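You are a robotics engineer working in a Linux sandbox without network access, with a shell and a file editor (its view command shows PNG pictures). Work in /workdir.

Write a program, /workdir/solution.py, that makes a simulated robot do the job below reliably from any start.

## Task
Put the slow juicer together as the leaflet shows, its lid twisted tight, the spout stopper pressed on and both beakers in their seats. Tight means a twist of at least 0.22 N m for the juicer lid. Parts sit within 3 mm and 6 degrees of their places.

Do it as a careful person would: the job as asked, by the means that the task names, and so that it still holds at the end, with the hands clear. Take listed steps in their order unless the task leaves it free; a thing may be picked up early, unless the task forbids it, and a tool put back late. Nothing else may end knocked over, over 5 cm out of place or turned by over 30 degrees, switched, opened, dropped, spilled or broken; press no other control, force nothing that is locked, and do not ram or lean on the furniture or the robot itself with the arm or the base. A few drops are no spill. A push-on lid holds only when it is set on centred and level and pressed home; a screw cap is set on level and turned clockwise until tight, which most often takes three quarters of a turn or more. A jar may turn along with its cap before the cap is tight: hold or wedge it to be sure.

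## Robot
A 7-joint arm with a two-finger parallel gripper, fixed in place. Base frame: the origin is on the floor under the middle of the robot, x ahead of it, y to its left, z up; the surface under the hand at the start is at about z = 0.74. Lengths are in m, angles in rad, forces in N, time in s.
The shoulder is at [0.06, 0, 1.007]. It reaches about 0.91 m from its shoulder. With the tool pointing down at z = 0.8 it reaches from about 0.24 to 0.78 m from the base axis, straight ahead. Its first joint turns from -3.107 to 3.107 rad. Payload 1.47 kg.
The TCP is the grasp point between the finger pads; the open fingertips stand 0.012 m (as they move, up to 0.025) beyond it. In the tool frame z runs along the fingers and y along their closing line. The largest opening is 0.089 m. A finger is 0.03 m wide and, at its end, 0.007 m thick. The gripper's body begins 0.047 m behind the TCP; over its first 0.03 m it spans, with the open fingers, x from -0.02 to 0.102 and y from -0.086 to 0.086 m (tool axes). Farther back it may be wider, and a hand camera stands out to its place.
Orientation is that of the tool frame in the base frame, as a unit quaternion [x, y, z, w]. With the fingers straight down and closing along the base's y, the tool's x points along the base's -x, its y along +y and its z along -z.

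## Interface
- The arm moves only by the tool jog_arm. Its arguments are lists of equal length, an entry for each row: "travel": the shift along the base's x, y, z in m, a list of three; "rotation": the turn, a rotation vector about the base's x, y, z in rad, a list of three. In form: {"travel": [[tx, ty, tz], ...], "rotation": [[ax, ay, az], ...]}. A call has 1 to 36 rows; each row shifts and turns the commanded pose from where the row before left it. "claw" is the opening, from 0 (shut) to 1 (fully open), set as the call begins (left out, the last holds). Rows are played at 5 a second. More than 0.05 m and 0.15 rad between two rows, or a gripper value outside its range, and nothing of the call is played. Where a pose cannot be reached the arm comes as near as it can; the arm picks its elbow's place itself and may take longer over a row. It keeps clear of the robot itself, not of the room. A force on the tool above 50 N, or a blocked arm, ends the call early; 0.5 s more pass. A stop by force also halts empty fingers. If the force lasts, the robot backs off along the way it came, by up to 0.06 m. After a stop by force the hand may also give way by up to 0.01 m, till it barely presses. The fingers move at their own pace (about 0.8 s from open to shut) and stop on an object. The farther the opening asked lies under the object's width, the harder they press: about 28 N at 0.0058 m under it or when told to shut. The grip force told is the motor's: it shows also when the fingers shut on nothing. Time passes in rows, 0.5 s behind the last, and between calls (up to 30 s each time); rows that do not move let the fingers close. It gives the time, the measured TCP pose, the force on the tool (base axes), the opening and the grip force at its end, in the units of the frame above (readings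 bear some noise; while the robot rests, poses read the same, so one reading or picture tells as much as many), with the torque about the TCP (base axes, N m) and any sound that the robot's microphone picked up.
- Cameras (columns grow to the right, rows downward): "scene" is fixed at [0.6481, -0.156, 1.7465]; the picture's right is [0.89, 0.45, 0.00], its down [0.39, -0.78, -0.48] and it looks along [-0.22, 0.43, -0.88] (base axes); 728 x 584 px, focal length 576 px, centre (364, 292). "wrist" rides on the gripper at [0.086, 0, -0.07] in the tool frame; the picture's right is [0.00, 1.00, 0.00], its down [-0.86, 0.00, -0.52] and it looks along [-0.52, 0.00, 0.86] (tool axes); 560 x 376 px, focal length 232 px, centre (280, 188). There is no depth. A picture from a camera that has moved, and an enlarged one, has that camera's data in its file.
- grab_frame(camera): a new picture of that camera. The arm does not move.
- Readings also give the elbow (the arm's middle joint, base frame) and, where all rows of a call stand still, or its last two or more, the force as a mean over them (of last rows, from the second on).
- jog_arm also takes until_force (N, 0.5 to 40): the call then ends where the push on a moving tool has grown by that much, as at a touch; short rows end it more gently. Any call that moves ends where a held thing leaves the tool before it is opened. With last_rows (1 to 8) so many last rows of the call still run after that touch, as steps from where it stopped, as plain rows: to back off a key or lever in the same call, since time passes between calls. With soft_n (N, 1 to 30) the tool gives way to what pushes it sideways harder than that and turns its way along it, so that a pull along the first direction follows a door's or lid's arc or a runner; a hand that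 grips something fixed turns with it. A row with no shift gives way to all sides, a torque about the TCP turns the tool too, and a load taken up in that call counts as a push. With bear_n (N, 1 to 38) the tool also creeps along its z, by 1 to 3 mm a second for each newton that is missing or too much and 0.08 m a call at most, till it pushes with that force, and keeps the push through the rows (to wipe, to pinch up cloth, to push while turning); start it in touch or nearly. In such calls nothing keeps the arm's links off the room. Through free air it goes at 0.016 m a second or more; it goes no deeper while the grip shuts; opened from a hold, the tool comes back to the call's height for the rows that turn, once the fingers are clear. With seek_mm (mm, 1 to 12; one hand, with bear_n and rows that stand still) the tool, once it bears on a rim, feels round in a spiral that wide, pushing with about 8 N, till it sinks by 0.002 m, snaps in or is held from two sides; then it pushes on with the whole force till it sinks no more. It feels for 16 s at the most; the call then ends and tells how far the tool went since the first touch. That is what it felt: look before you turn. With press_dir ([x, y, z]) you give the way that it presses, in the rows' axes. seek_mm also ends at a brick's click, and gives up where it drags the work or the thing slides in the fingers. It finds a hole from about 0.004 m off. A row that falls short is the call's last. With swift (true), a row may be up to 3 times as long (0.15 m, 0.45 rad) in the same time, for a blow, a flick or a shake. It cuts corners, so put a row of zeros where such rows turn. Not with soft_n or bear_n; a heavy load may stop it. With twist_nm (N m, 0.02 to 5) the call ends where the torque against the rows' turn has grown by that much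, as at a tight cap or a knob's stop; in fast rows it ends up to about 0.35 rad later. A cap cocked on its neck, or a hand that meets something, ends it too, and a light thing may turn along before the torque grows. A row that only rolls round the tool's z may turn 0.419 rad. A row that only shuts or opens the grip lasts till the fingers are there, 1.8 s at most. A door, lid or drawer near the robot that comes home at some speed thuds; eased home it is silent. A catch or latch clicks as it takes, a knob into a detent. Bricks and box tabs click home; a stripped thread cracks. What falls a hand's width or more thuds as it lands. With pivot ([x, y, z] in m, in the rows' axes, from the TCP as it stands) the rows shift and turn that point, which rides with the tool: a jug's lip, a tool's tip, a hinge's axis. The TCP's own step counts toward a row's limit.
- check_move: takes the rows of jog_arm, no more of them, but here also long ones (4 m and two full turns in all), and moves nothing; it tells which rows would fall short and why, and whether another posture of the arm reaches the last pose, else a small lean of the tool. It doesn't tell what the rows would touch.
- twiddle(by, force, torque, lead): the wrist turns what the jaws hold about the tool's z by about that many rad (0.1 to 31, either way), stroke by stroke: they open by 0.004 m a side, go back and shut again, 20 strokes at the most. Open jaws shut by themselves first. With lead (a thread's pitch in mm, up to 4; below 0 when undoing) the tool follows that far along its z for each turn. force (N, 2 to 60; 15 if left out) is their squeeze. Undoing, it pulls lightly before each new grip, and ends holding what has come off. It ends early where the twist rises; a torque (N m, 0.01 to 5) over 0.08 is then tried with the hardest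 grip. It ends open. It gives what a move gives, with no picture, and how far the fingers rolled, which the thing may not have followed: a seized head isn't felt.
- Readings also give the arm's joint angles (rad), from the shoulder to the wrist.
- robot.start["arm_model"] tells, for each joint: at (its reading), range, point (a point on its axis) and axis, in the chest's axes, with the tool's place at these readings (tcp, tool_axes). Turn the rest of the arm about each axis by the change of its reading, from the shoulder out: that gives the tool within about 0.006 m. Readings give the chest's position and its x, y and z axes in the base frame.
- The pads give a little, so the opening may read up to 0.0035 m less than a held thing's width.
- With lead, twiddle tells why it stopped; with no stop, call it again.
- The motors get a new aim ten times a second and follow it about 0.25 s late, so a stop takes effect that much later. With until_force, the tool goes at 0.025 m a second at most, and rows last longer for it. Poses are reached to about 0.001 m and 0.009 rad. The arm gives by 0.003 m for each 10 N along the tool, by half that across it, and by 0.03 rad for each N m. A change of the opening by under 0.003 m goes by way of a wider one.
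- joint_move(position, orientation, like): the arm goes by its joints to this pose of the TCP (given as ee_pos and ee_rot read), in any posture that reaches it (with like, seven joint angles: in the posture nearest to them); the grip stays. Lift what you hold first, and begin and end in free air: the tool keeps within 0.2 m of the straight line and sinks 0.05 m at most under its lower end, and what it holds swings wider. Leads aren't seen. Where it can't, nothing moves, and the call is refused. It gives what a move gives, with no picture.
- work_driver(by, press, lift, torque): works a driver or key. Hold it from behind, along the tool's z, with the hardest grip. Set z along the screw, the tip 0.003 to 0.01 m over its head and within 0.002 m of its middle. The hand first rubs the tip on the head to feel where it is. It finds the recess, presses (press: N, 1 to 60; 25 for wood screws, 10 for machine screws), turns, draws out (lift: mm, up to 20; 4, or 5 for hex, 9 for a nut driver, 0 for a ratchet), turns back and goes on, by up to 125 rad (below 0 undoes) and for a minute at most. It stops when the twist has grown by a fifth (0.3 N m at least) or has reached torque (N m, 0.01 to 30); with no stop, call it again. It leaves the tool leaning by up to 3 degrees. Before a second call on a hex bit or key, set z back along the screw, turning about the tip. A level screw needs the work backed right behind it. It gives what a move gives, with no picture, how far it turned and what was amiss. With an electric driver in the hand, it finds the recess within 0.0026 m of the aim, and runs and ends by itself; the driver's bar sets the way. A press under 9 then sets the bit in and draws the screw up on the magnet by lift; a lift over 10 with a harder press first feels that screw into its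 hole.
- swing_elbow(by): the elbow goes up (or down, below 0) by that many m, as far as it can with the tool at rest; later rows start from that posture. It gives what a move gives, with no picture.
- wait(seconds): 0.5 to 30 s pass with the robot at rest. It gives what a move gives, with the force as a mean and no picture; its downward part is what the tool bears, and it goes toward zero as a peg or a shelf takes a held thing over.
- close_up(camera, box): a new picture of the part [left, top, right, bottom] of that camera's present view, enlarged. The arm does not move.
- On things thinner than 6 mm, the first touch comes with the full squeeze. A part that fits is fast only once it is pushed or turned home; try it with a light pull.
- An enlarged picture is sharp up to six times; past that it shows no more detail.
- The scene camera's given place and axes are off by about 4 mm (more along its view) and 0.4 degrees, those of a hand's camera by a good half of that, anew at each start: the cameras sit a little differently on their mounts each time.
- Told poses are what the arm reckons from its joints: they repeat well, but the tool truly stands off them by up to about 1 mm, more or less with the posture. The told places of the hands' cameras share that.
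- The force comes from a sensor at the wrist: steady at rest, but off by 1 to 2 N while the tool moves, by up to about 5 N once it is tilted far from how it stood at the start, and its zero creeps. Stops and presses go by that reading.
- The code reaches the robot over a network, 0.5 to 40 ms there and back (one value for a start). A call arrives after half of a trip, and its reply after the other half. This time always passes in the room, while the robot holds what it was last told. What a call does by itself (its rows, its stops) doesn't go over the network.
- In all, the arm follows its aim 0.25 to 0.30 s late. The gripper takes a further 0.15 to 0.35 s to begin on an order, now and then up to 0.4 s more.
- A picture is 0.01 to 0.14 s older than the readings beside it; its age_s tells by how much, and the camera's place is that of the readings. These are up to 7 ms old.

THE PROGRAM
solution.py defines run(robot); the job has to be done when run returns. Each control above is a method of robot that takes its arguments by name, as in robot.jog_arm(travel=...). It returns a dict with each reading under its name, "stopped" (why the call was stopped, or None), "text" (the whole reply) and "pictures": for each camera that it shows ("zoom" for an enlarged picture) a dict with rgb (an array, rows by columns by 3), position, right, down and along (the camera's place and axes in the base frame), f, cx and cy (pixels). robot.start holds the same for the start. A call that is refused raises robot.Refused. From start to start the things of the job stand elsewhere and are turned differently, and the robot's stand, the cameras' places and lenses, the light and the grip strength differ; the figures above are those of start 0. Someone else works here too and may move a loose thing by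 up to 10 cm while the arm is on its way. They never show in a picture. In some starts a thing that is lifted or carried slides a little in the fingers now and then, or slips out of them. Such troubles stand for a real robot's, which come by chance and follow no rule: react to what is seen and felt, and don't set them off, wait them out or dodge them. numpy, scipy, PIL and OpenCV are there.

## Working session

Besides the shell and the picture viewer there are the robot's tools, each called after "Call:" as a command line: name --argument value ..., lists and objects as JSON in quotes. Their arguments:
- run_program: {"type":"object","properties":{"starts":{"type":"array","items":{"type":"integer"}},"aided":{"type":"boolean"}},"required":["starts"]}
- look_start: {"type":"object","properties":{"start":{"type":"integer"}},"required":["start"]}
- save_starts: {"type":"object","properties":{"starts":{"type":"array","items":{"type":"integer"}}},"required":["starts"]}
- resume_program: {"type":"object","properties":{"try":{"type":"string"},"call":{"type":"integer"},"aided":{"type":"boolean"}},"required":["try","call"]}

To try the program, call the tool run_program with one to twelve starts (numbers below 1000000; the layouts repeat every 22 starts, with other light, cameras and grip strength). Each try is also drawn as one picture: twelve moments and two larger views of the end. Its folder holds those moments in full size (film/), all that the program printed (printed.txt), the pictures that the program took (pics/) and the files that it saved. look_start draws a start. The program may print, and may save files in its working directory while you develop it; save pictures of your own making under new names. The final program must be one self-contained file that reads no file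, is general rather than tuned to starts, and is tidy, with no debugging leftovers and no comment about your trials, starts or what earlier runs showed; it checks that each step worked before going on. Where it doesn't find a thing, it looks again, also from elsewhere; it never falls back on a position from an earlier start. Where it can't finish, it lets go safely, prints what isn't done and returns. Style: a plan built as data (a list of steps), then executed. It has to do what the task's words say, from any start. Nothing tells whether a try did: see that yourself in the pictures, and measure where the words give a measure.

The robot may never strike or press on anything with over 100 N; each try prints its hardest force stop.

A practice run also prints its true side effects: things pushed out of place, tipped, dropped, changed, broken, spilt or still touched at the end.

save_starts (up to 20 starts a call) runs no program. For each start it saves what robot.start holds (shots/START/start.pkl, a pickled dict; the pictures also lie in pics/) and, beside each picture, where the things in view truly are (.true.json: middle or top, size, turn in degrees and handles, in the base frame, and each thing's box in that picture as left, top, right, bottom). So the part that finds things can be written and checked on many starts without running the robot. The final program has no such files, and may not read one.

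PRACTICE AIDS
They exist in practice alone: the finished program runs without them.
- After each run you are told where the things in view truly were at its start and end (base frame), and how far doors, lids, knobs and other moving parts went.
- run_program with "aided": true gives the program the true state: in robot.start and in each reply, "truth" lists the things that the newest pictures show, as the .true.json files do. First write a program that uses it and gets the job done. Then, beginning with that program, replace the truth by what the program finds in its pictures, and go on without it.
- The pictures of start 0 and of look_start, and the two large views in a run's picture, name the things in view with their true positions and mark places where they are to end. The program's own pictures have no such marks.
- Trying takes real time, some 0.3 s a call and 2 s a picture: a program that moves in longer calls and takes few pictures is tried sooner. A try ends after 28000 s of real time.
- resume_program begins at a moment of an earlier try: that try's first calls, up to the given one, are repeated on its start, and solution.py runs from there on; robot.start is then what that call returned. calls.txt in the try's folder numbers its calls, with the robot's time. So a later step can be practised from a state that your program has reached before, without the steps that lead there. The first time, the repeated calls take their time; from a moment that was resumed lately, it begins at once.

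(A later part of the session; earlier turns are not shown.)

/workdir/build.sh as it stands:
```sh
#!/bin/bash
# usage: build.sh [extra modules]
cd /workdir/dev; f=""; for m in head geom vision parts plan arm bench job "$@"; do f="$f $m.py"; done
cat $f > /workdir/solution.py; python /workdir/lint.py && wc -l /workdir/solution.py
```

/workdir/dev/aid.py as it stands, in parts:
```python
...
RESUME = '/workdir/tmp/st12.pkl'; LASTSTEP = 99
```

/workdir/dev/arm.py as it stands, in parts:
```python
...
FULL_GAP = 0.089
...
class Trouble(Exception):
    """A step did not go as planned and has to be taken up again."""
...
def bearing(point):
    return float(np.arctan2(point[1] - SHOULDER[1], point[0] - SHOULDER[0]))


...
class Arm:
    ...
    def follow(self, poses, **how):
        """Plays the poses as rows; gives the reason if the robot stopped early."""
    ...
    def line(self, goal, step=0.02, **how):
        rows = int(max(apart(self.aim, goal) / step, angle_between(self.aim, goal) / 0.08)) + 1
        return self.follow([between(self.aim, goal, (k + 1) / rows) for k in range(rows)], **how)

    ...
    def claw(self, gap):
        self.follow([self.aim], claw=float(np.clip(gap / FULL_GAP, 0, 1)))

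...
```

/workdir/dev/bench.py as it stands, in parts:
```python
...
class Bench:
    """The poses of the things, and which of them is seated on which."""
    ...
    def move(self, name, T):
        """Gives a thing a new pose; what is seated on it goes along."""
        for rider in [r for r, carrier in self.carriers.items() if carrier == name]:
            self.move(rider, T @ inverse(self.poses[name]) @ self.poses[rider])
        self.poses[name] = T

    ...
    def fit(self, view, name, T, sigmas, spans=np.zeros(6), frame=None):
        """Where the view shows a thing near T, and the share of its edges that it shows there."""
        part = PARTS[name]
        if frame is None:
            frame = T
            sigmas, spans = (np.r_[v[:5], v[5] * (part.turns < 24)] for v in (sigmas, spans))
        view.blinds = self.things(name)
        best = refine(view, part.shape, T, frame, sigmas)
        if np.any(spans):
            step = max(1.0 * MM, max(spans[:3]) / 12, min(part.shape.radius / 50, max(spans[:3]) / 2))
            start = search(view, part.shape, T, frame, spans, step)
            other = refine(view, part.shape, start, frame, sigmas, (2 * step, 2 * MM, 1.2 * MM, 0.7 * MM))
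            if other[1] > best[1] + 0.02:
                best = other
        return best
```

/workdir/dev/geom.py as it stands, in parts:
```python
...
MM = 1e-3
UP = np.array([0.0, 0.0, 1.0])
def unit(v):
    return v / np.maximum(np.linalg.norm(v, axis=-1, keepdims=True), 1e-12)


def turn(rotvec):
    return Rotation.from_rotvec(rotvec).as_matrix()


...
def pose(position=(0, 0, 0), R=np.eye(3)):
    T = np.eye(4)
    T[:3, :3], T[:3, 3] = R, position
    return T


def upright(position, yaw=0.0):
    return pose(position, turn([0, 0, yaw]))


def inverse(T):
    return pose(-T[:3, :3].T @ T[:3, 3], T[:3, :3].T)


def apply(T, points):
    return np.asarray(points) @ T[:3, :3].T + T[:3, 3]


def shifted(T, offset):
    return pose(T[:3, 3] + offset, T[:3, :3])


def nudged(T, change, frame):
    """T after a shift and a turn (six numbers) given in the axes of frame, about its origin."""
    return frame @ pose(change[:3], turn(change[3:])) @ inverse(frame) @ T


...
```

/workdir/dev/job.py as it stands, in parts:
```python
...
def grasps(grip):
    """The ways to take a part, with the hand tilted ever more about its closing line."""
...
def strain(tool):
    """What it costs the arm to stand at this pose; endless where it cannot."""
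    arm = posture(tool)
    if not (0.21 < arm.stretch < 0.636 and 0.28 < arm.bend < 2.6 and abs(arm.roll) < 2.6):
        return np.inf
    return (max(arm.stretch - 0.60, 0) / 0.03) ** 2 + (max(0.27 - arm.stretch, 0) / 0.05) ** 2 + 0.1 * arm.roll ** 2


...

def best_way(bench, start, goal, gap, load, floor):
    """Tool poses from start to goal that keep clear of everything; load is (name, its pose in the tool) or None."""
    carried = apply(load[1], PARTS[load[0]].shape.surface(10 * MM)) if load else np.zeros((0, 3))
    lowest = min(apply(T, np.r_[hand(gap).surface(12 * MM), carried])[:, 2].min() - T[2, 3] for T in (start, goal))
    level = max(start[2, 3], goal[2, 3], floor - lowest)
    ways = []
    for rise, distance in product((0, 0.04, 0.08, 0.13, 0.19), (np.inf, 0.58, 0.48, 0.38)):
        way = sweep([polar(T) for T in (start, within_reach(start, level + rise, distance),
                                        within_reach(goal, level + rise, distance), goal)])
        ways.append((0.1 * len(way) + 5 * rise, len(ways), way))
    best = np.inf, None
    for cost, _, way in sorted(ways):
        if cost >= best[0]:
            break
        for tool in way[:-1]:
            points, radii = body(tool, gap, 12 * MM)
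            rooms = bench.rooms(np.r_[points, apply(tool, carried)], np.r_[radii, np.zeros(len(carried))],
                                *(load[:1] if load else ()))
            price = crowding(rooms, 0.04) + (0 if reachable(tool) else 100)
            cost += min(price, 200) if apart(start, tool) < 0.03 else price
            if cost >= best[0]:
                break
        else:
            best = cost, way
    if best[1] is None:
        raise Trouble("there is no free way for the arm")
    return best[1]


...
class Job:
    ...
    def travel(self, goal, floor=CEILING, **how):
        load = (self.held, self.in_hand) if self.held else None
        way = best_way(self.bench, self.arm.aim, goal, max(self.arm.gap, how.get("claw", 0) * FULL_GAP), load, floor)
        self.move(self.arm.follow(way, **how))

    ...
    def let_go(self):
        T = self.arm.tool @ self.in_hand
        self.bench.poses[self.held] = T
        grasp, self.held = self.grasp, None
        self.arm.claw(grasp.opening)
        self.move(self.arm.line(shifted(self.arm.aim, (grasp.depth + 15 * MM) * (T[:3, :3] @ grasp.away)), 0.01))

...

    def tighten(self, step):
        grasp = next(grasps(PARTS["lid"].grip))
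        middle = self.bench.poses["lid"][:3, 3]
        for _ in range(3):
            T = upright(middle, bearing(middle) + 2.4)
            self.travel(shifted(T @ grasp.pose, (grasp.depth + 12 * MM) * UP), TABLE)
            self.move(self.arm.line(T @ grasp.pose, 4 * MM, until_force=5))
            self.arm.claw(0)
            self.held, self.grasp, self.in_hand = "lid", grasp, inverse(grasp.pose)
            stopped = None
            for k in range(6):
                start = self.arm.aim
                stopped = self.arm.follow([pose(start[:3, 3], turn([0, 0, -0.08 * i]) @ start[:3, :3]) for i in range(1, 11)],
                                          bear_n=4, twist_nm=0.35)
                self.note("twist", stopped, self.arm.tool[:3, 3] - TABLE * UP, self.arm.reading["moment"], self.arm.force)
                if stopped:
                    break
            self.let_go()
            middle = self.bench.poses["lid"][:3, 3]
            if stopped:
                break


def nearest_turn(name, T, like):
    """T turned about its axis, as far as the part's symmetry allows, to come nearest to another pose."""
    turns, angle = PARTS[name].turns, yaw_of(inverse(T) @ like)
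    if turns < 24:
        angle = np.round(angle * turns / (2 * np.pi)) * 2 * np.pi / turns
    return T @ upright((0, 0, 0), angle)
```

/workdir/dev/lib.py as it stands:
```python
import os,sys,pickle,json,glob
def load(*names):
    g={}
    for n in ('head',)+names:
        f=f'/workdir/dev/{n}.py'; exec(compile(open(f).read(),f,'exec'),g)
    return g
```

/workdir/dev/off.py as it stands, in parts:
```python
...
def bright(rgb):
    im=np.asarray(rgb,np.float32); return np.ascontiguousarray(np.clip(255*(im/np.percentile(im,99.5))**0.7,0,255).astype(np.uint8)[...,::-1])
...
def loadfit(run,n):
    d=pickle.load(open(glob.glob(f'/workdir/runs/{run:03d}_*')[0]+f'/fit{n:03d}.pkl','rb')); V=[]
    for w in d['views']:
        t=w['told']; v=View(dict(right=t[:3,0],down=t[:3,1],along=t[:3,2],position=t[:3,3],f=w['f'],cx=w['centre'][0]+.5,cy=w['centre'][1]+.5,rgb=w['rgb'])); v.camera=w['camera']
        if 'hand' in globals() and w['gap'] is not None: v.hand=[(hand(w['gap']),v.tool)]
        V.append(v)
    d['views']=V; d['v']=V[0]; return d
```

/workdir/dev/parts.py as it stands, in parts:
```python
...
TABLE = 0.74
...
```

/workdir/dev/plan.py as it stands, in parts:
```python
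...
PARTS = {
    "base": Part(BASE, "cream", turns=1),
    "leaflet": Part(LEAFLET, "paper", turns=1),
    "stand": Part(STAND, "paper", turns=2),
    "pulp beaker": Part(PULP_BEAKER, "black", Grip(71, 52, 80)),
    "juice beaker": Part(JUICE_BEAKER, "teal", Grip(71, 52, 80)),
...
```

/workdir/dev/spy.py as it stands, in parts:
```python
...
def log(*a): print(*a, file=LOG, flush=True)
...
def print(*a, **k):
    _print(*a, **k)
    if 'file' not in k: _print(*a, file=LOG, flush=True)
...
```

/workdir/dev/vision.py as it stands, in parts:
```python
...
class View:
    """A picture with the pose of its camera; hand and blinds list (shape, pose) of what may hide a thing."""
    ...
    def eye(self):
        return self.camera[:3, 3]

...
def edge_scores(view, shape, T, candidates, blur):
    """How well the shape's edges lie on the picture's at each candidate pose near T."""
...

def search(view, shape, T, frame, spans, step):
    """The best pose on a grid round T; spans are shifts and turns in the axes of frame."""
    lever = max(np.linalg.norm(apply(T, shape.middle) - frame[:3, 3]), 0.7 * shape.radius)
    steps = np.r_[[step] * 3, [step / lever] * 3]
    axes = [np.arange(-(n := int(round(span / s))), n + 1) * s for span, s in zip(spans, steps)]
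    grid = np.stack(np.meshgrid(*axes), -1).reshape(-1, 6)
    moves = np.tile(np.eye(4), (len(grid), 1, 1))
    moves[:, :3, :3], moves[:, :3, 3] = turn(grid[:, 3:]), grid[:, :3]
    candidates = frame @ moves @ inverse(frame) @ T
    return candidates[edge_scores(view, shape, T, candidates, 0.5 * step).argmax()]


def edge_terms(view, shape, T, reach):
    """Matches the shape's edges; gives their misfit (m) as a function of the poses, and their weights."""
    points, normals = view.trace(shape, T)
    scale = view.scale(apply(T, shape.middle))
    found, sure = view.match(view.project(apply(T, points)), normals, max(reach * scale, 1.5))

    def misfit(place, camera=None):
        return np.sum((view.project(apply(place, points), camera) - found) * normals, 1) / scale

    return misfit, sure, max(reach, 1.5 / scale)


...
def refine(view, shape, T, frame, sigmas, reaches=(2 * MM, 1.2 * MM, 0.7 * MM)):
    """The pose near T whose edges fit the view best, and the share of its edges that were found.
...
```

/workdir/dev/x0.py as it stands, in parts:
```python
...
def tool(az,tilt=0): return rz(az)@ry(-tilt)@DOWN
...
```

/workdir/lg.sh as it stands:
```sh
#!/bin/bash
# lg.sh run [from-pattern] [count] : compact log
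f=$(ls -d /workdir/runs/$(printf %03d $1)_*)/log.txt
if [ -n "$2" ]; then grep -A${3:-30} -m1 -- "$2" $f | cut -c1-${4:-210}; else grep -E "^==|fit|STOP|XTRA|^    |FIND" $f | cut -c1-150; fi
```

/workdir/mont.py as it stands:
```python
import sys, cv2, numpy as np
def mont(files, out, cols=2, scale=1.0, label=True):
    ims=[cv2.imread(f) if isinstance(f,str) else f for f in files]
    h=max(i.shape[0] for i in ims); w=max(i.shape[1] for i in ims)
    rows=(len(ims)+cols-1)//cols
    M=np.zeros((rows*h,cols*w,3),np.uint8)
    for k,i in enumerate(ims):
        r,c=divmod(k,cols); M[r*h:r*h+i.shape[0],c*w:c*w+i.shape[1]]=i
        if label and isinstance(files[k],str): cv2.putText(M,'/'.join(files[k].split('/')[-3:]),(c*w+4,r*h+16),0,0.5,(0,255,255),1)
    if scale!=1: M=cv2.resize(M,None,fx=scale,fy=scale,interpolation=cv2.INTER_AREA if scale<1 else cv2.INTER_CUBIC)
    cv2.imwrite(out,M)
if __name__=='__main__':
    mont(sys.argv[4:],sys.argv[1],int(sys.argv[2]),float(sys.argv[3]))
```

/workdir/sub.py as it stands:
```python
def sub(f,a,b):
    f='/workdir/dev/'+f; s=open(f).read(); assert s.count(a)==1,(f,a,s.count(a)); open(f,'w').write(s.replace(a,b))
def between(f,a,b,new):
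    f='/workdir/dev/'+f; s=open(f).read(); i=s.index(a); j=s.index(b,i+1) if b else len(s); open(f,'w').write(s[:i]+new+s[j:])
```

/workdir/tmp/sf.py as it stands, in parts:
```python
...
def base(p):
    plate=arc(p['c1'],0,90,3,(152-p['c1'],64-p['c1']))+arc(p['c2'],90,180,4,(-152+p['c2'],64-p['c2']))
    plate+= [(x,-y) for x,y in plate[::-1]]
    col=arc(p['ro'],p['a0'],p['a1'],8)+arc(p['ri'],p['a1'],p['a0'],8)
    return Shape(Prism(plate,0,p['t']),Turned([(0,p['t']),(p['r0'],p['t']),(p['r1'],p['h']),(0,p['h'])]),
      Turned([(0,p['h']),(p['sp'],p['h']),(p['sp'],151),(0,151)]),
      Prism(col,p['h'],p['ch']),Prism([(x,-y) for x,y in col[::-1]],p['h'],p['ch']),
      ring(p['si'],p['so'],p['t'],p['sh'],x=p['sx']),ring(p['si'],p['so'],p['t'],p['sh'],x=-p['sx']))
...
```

View /workdir/tmp/a.png

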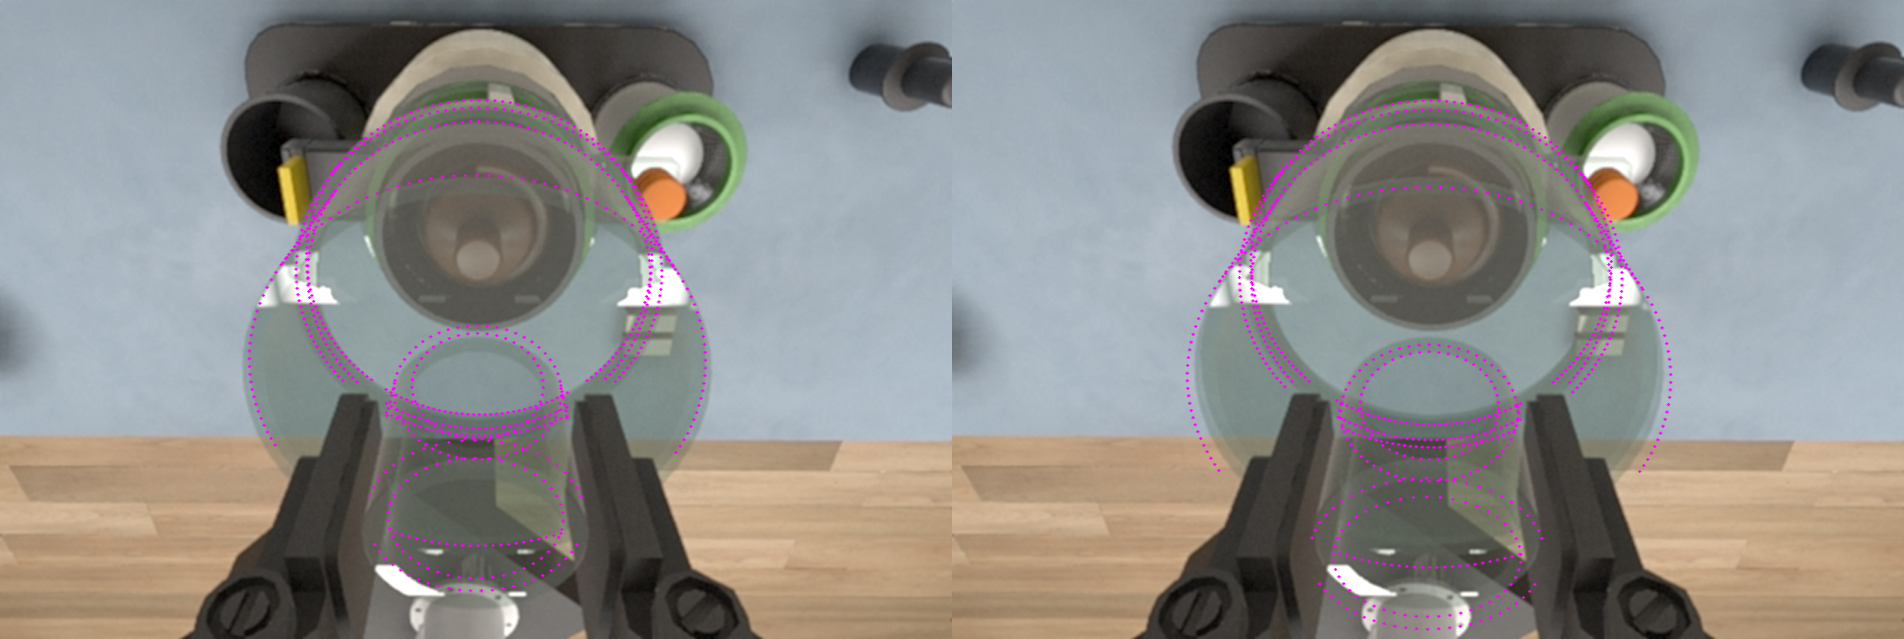

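```bash
cd /workdir; python - <<'E'
from sub import *
between('vision.py','def search(','def edge_terms(','''def peaks(places, scores, distance, count):
    """The indices of the best scores whose places lie at least this far from each other."""
    found, scores = [], np.array(scores, float)
    while len(found) < count and np.isfinite(scores.max(initial=-np.inf)):
        found.append(scores.argmax())
        scores[np.linalg.norm(places - places[found[-1]], axis=1) < distance] = -np.inf
    return found


def search(view, shape, T, frame, spans, step):
    """The best few poses on a grid round T; spans are shifts and turns in the axes of frame."""
    lever = max(np.linalg.norm(apply(T, shape.middle) - frame[:3, 3]), 0.7 * shape.radius)
    steps = np.r_[[step] * 3, [step / lever] * 3]
    grid = np.array(list(product(*(range(-n, n + 1) for n in np.round(spans / steps).astype(int)))))
    moves = np.tile(np.eye(4), (len(grid), 1, 1))
    moves[:, :3, :3], moves[:, :3, 3] = turn((grid * steps)[:, 3:]), (grid * steps)[:, :3]
    candidates = frame @ moves @ inverse(frame) @ T
    return candidates[peaks(grid, edge_scores(view, shape, T, candidates, 0.4 * step), 1.9, 3)]


''')
between('bench.py','        best = refine(',None,'''        kept = refine(view, part.shape, T, frame, sigmas)
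        step = max(1.0 * MM, max(spans[:3]) / 12)
        others = [refine(view, part.shape, start, frame, sigmas, (2 * step, 1.2 * MM, 0.7 * MM))
                  for start in (search(view, part.shape, T, frame, spans, step) if np.any(spans) else ())]
        return max([kept, *others], key=lambda fit: fit[1] + 0.02 * (fit is kept))
''')
between('job.py','    def tighten(','def nearest_turn','''    def tighten(self, step):
        for _ in range(8):
            grasp, T, angle = best_stroke(self.bench, step.part)
            self.travel(shifted(T @ grasp.pose, (grasp.depth + 12 * MM) * UP), TABLE, claw=grasp.opening / FULL_GAP)
            self.move(self.arm.line(T @ grasp.pose, 4 * MM, until_force=5))
            self.arm.claw(0)
            self.held, self.grasp, self.in_hand = step.part, grasp, inverse(grasp.pose)
            stopped = None
            for k in range(int(angle / 0.4)):
                start = self.arm.aim @ self.in_hand
                rows = [nudged(self.arm.aim, np.r_[0, 0, 0, 0, 0, -0.05 * i], upright(start[:3, 3])) for i in range(1, 9)]
                stopped = self.arm.follow(rows, bear_n=4, press_dir=[0, 0, -1], twist_nm=0.35)
                self.note("twist", stopped, (self.arm.tool @ self.in_hand)[:3, 3] - TABLE * UP, self.arm.reading["moment"], self.arm.force)
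                if stopped:
                    break
            self.let_go()
            if stopped:
                break


''')
sub('job.py','def best_way(','''def best_stroke(bench, name):
    """The grasp, the part's pose at the start and the angle of the longest clockwise turn that the arm can give."""
    middle = bench.poses[name][:3, 3]
    starts = [upright(middle, bearing(middle) + angle) for angle in np.arange(2.4, -2.5, -0.2)]
    for grasp in grasps(PARTS[name].grip):
        free = [T for T in starts if np.isfinite(strain(shifted(T @ grasp.pose, (grasp.depth + 15 * MM) * UP)))]
        if len(free) > 6:
            return grasp, free[0], 0.2 * (len(free) - 1)
    raise Trouble(f"the arm cannot turn the {name} where it stands")


def best_way(''')
E
cat > tmp/t.py <<'E'
exec(open('/workdir/tmp/sf2.py').read())
import time
for n in (28,42,57,59,87):
    d=loadfit(12,n); b=Bench(); b.poses=d['poses']
    v=d['v']; tool=v.tool; closing=tool[:3,1]; level=unit(np.cross(UP,closing)); fr=pose(apply(tool,[0,0,.015]),np.c_[level,closing,np.cross(level,closing)])
    sg=d['sigmas'].copy(); sg[0]=.7e-3; sg[2]=3e-3; sp=d['spans'].copy(); sp[0]=.002; sp[2]=.01; t=time.time()
    T,q=b.fit(v,d['name'],d['T'],sg,sp,fr); e=d['truth'].get(d['name'])
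    if e: print(n,d['name'],round(d['share'],2),round(q,2),(apply(d['T2'],PARTS[d['name']].shape.middle)-e['centre'])*1e3,(apply(T,PARTS[d['name']].shape.middle)-e['centre'])*1e3,round(time.time()-t,1))
E
./build.sh spy aid; python tmp/t.py
```

```text
1210 /workdir/solution.py
28 bowl 0.44 0.46 [ 0.17 -1.44 -0.18] [ 0.28 -1.34 -0.09] 2.6
42 gate 0.97 0.97 [ 0.83 -1.53 -0.06] [ 0.58 -1.27  0.49] 0.2
57 ring 0.66 0.72 [-0.33 -1.43 -0.88] [-0.85 -2.03 -1.88] 0.2
59 ring 0.76 0.75 [-1.45 -1.44 -0.91] [-1.26 -1.25 -0.64] 0.2
87 lid 0.22 0.43 [-0.34 -1.57  2.26] [-0.37 -1.41  0.5 ] 0.3
```

Call:
resume_program --try "012_start4" --call 270 --aided true

```text
start 4: the program ran to its end; ended at 501 s after 52 calls; force stops 0; side effects: none; picture: runs/013_start4/film.png
truly, at the start (base frame, m): juicer base middle [0.462, 0.378, 0.815], turned -45.0 degrees; juice beaker middle [0.137, 0.624, 0.78], turned -32.0 degrees; pulp beaker middle [0.66, -0.015, 0.78], turned -23.0 degrees; juice sieve middle [0.351, 0.247, 0.755], turned -59.0 degrees; juicer bowl middle [0.337, 0.657, 0.767], turned 53.0 degrees; pulp gate middle [0.446, 0.169, 0.762], turned -44.0 degrees; sealing ring middle [0.3, 0.364, 0.746], turned 54.0 degrees; wiper cage middle [0.818, 0.139, 0.773], turned 150.0 degrees; strainer basket middle [0.553, 0.135, 0.781], turned 7.0 degrees; juicer auger middle [0.433, 0.051, 0.782], turned 171.0 degrees; feed hopper middle [0.031, 0.561, 0.76], turned -17.0 degrees; food pusher middle [0.671, 0.227, 0.783], turned -91.0 degrees; spout stopper middle [0.603, 0.392, 0.75], turned 45.0 degrees; juicer lid middle [0.189, 0.434, 0.79], turned -47.0 degrees; small drying stand middle [0.446, 0.169, 0.746], turned -44.0 degrees;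 slow juicer leaflet middle [0.674, 0.545, 0.873], turned -52.0 degrees
truly, at the end (base frame, m): juicer base middle [0.462, 0.378, 0.815], turned -45.0 degrees; juice beaker middle [0.538, 0.303, 0.793], turned -150.0 degrees; pulp beaker middle [0.387, 0.454, 0.793], turned 105.0 degrees; juice sieve middle [0.538, 0.303, 0.83], turned -90.0 degrees; juicer bowl middle [0.463, 0.377, 0.882], turned -47.0 degrees; wiper cage middle [0.462, 0.378, 0.893], turned -147.0 degrees; strainer basket middle [0.461, 0.378, 0.901], turned 44.0 degrees; juicer auger middle [0.462, 0.378, 0.916], turned -151.0 degrees; feed hopper middle [0.042, 0.576, 0.76], turned -17.0 degrees; food pusher middle [0.671, 0.227, 0.783], turned -91.0 degrees; spout stopper middle [0.52, 0.317, 0.881], turned -93.0 degrees; juicer lid middle [0.462, 0.379, 0.952], turned 106.0 degrees
corr [ 1.4  -0.53  1.09] [-2.89 -0.39 -0.46]
== 10 set in lid call 272 401.8 497
    lowered 4.19
    wiggled 4.19
    lowered 4.19
    wiggled 4.19
    lowered 4.19
    seated [0.3  0.05 4.03] lean 0.0 share 0.57
== 11 tighten lid call 298 450.3 589
    twist None [461.68 378.49 165.81] [-0.08, 0.05, 0.02] [-1.  -1.   3.7]
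    twist None [461.91 378.46 165.31] [-0.07, 0.02, 0.03] [-0.9 -1.8  3.8]
    twist None [462.04 378.53 164.81] [-0.1, 0.07, 0.03] [-0.8 -0.9  3.3]
    twist None [462.43 378.82 164.51] [-0.07, 0.01, 0.01] [-0.8 -0.8  3.3]
    twist None [462.93 378.95 164.01] [-0.05, 0.02, 0.03] [1.5 0.1 3.6]
    twist None [463.03 378.85 163.22] [-0.08, 0.07, 0.03] [-0.4 -1.2  4.1]
    twist None [462.99 378.51 162.71] [-0.09, 0.04, 0.15] [-0.5 -0.6  3.8]
    twist stopped in row 8: the torque grew by the amount asked; the commanded pose is now the measured one [462.94 378.1  162.41] [-0.06, -0.02, 0.03] [300. 200. 800.]
== 12 set in hopper call 311 482.5 687
Traceback (most recent call last):
  File "solution.py", line 1206, in run
    job.tighten(step) if step.action == 'tighten' else job.set_in(step)
                                                       ~~~~~~~~~~^^^^^^
  File "solution.py", line 1073, in set_in
    home = self.bring(step)
  File "solution.py", line 1032, in bring
    self.hover(home @ inverse(self.in_hand), self.bench.top() + 0.025)
    ~~~~~~~~~~^^^^^^^^^^^^^^^^^^^^^^^^^^^^^^^^^^^^^^^^^^^^^^^^^^^^^^^^
  File "solution.py", line 939, in hover
    self.travel(within_reach(tool, tool[2, 3] + height - apply(tool, points)[:, 2].min()), **how)
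    ~~~~~~~~~~~^^^^^^^^^^^^^^^^^^^^^^^^^^^^^^^^^^^^^^^^^^^^^^^^^^^^^^^^^^^^^^^^^^^^^^^^^^^^^^^^^^
  File "solution.py", line 932, in travel
    self.move(self.arm.follow(way, **how))
    ~~~~~~~~~^^^^^^^^^^^^^^^^^^^^^^^^^^^^^
  File "solution.py", line 927, in move
    raise Trouble(f"the arm was stopped: {stopped}")
<run_path>.Trouble: the arm was stopped: stopped in row 9: the held thing left the tool; the commanded pose is now the measured one
```

```bash
cd /workdir; ./lg.sh 13 "== 11" 60 260; cat runs/013_start4/printed.txt | tail -3; ls runs/013_start4
```

```text
== 11 tighten lid call 298 450.3 589
  #299 jog_a t=457.6 n=26 claw=0.61 [462.3, 378.8, 1042.2] F [0.0, 0.0, 0.3] M [-0.02, -0.02, -0.03] gap 54.5 0.1 q37 0.698 -2.253  
  #300 jog_a t=460.3 n=11 until_force=5 [462.1, 378.9, 1002.1] F [-0.1, 0.3, 0.6] M [-0.05, -0.02, -0.02] gap 54.5 0.0 q37 0.693 -2.255  
  #301 jog_a t=461.9 n=1 claw=0.00 [462.2, 378.8, 1002.3] F [0.1, 0.0, 0.5] M [0.01, 0.01, -0.03] gap 38.8 22.0 q37 0.693 -2.255  
  #302 jog_a t=464.0 n=8 bear_n=4 press_dir=[0, 0, -1] twist_nm=0.35 [462.2, 379.0, 1001.8] F [-1.0, -1.0, 3.7] M [-0.08, 0.05, 0.02] gap 38.8 22.3 q37 0.639 -1.873  
    twist None [461.68 378.49 165.81] [-0.08, 0.05, 0.02] [-1.  -1.   3.7]
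  #303 jog_a t=466.1 n=8 bear_n=4 press_dir=[0, 0, -1] twist_nm=0.35 [462.4, 378.9, 1001.3] F [-0.9, -1.8, 3.8] M [-0.07, 0.02, 0.03] gap 38.8 21.5 q37 0.585 -1.487  
    twist None [461.91 378.46 165.31] [-0.07, 0.02, 0.03] [-0.9 -1.8  3.8]
  #304 jog_a t=468.2 n=8 bear_n=4 press_dir=[0, 0, -1] twist_nm=0.35 [462.5, 378.9, 1000.8] F [-0.8, -0.9, 3.3] M [-0.1, 0.07, 0.03] gap 38.8 22.6 q37 0.534 -1.098  
    twist None [462.04 378.53 164.81] [-0.1, 0.07, 0.03] [-0.8 -0.9  3.3]
  #305 jog_a t=470.4 n=8 bear_n=4 press_dir=[0, 0, -1] twist_nm=0.35 [462.7, 379.0, 1000.5] F [-0.8, -0.8, 3.3] M [-0.07, 0.01, 0.01] gap 38.8 21.7 q37 0.485 -0.712  
    twist None [462.43 378.82 164.51] [-0.07, 0.01, 0.01] [-0.8 -0.8  3.3]
  #306 jog_a t=472.5 n=8 bear_n=4 press_dir=[0, 0, -1] twist_nm=0.35 [462.8, 378.9, 1000.0] F [1.5, 0.1, 3.6] M [-0.05, 0.02, 0.03] gap 38.8 21.9 q37 0.438 -0.321  
    twist None [462.93 378.95 164.01] [-0.05, 0.02, 0.03] [1.5 0.1 3.6]
  #307 jog_a t=474.6 n=8 bear_n=4 press_dir=[0, 0, -1] twist_nm=0.35 [462.6, 378.8, 999.2] F [-0.4, -1.2, 4.1] M [-0.08, 0.07, 0.03] gap 38.8 21.7 q37 0.393 0.07  
    twist None [463.03 378.85 163.22] [-0.08, 0.07, 0.03] [-0.4 -1.2  4.1]
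  #308 jog_a t=476.7 n=8 bear_n=4 press_dir=[0, 0, -1] twist_nm=0.35 [462.6, 378.8, 998.7] F [-0.5, -0.6, 3.8] M [-0.09, 0.04, 0.15] gap 38.8 21.5 q37 0.349 0.459  
    twist None [462.99 378.51 162.71] [-0.09, 0.04, 0.15] [-0.5 -0.6  3.8]
  #309 jog_a t=479.8 n=8 bear_n=4 press_dir=[0, 0, -1] twist_nm=0.35 [462.5, 378.5, 998.4] F [0.3, 0.2, 0.8] M [-0.06, -0.02, 0.03] gap 38.8 21.4 q37 0.307 0.836 STOP stopped in row 8: the torque grew by the amount asked; the commanded pose is now the measured
    twist stopped in row 8: the torque grew by the amount asked; the commanded pose is now the measured one [462.94 378.1  162.41] [-0.06, -0.02, 0.03] [300. 200. 800.]
  #310 jog_a t=481.0 n=1 claw=0.61 [462.5, 378.5, 998.3] F [0.0, 0.4, 0.1] M [-0.07, -0.01, -0.02] gap 53.6 0.1 q37 0.307 0.836  
  #311 jog_a t=482.5 n=5  [462.5, 379.1, 1042.1] F [0.2, 0.5, -0.4] M [-0.08, 0.03, -0.01] gap 53.6 0.0 q37 0.309 0.833  
== 12 set in hopper call 311 482.5 687
  #312 jog_a t=489.2 n=30 claw=0.17 [-3.1, 530.0, 887.3] F [-0.5, 0.4, 0.1] M [-0.05, -0.05, -0.08] gap 14.4 0.1 q37 0.827 0.45  
  fit8 hopper 0.87 d [-0.3 -1.5 0.1] [0.0 0.0 -0.0] err [-0.7 -1.3 0.1] tilt 0/0.0
  #315 jog_a t=491.9 n=5  [-19.7, 513.7, 809.0] F [-0.4, 0.5, 0.1] M [-0.07, -0.06, -0.08] gap 14.4 0.0 q37 0.757 0.693  
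  fit9 hopper 0.79 d [0.1 -0.1 0.0] [0.0 0.0 -0.0] err [-0.6 -1.4 0.1] tilt 0/0.0
  #318 jog_a t=493.9 n=1  [-15.5, 517.6, 803.1] F [-0.2, 0.5, 0.0] M [-0.06, -0.03, -0.06] gap 14.4 0.0 q37 0.744 0.7  
  #319 jog_a t=495.8 n=7 until_force=5 [-2.6, 529.2, 783.4] F [-0.3, 0.6, 0.2] M [-0.07, -0.03, -0.08] gap 14.4 0.1 q37 0.702 0.721  
  #320 jog_a t=497.0 n=1 claw=0.00 [-2.6, 529.1, 783.8] F [-0.2, 1.1, 1.7] M [0.02, -0.13, -0.06] gap 4.4 20.0 q37 0.702 0.723  
  #321 jog_a t=498.3 n=4  [-2.7, 527.9, 828.2] F [-0.4, 0.6, -0.7] M [-0.06, -0.06, -0.08] gap 4.4 19.3 q37 0.757 0.611  
  #322 jog_a t=500.7 n=21  [-2.9, 528.8, 1063.1] F [0.5, 1.0, -0.2] M [-0.1, 0.03, -0.06] gap 0.0 17.9 q37 0.871 -0.087 STOP stopped in row 9: the held thing left the tool; the commanded pose is now the measured one XTRA heard: thud
  File "solution.py", line 927, in move
    raise Trouble(f"the arm was stopped: {stopped}")
<run_path>.Trouble: the arm was stopped: stopped in row 9: the held thing left the tool; the commanded pose is now the measured one
calls.txt
film
film.png
fit001.jpg
fit001.pkl
fit002.jpg
fit002.pkl
fit003.jpg
fit003.pkl
fit004.jpg
fit004.pkl
fit005.jpg
fit005.pkl
fit006.jpg
fit006.pkl
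fit007.jpg
fit007.pkl
fit008.jpg
fit008.pkl
fit009.jpg
fit009.pkl
log.txt
pics
printed.txt
solution.py
state10.pkl
state11.pkl
state12.pkl
```

View /workdir/runs/013_start4/film.png

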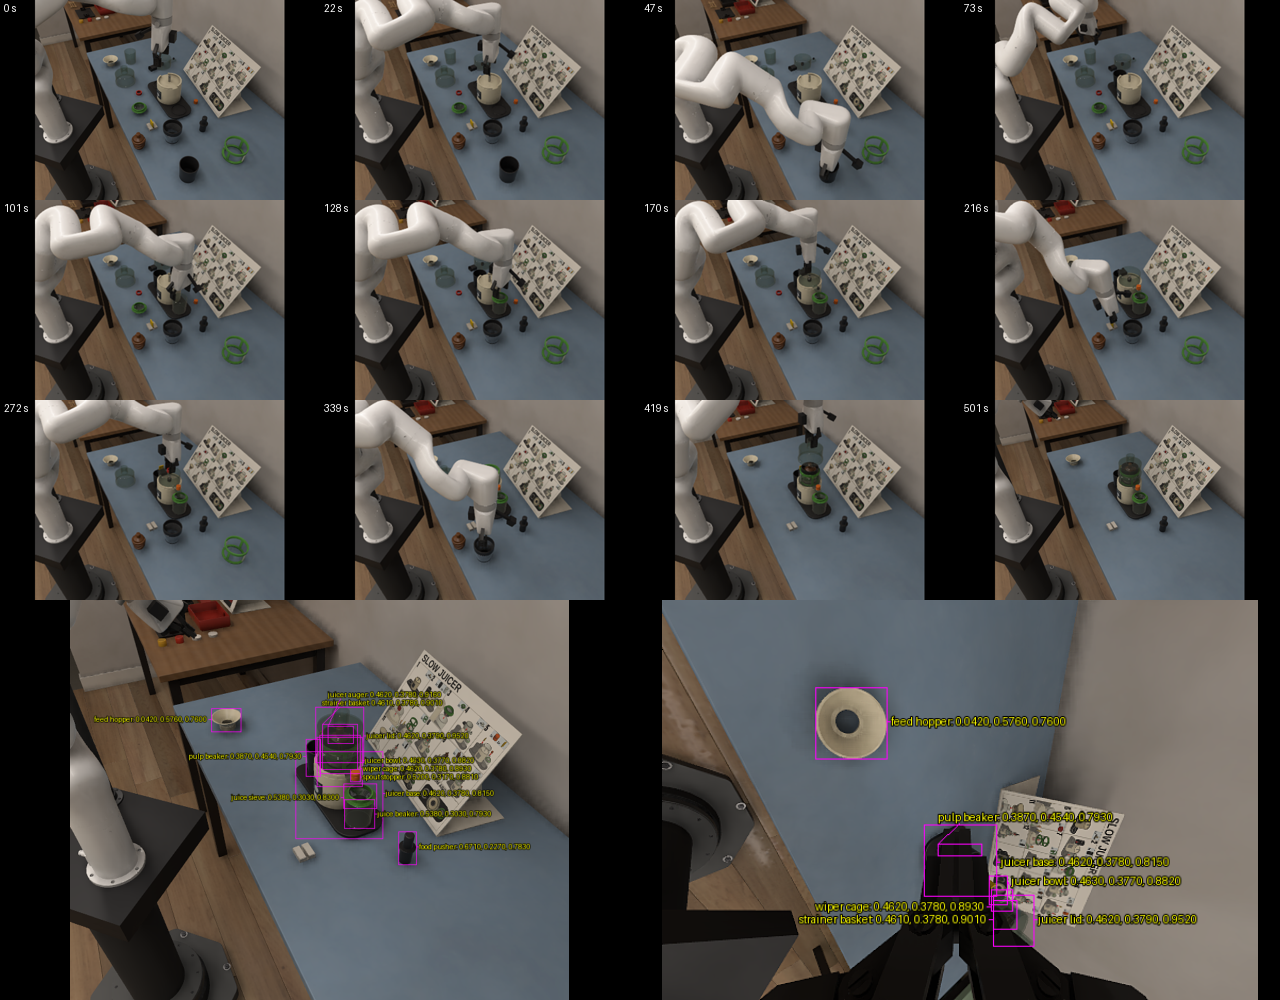

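```bash
cd /workdir
cat > dev/hunt.py <<'E'

# ---------------------------------------------------------------- looking for things by their colour

# Brightness, red over green and blue over green (logarithms) beside the table's own, and how much each varies.
COLOURS = {
    "table": ((0, 0, 0), (0.25, 0.03, 0.025)),
    "teal": ((-0.33, 0, -0.09), (0.2, 0.045, 0.04)),
    "black": ((-1.1, 0.06, -0.03), (0.35, 0.09, 0.08)),
    "green": ((-0.4, -0.26, -0.6), (0.4, 0.12, 0.22)),
    "yellow": ((-0.1, 0.27, -0.95), (0.4, 0.1, 0.35)),
    "red": ((-0.35, 0.9, -0.08), (0.4, 0.25, 0.1)),
    "orange": ((-0.15, 0.7, -0.65), (0.3, 0.15, 0.2)),
    "brown": ((-0.6, 0.46, -0.35), (0.3, 0.1, 0.1)),
    "cream": ((0.25, 0.18, -0.25), (0.35, 0.05, 0.07)),
    "paper": ((0.2, 0.16, -0.16), (0.35, 0.04, 0.04)),
}
SPOT = 5 * MM


def colour_maps(view):
    """For each colour, how well every pixel of the view agrees with it."""
    logs = np.log(cv2.GaussianBlur(view.rgb, (0, 0), 0.7) + 6)
    marks = np.dstack([logs.mean(2), logs[..., 0] - logs[..., 1], logs[..., 2] - logs[..., 1]])
    blue = np.float32((marks[..., 2] - marks[..., 1] > 0.13) & (marks[..., 2] > 0.03))[..., None]
    if blue.mean() < 0.01:
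        return None
    usual = np.median(marks[blue[..., 0] > 0], 0)
    marks -= usual
    marks -= cv2.blur(marks * blue, (121, 121)) / (cv2.blur(blue, (121, 121))[..., None] + 0.02)
    agree = {name: (1 + np.sum(((marks - np.float32(mean)) / np.float32(spread)) ** 2, 2) / 6) ** -4
             for name, (mean, spread) in COLOURS.items()}
    return {name: np.float32(a / (a + agree["table"] * (name != "table") + 0.03)) for name, a in agree.items()}
E
cat > tmp/t.py <<'E'
import os; os.environ['MODS']='geom vision parts plan arm bench hunt job'
exec(open('/workdir/dev/off.py').read())
PAL=dict(table=(90,60,40),teal=(255,255,0),black=(255,0,255),green=(0,255,0),yellow=(0,255,255),red=(0,0,255),orange=(0,128,255),brown=(30,70,120),cream=(180,230,255),paper=(255,255,255))
ims=[]
for s in (2,7,13):
    st=pickle.load(open(f'shots/{s}/start.pkl','rb')); row=[]
    for cam in ('scene','wrist'):
        v=View(st['pictures'][cam]); M=colour_maps(v); A=np.dstack(list(M.values())); im=np.array([PAL[k] for k in M])[A.argmax(2)]*A.max(2)[...,None]
        h=400; k=h/im.shape[0]; row+=[cv2.resize(np.uint8(im),None,fx=k,fy=k)]
        if cam=='scene': row.insert(0,cv2.resize(bright(v.rgb),None,fx=k,fy=k))
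    ims.append(np.hstack(row))
cv2.imwrite('tmp/a.png',np.vstack(ims))
E
python tmp/t.py
```

```text
(no output)
```

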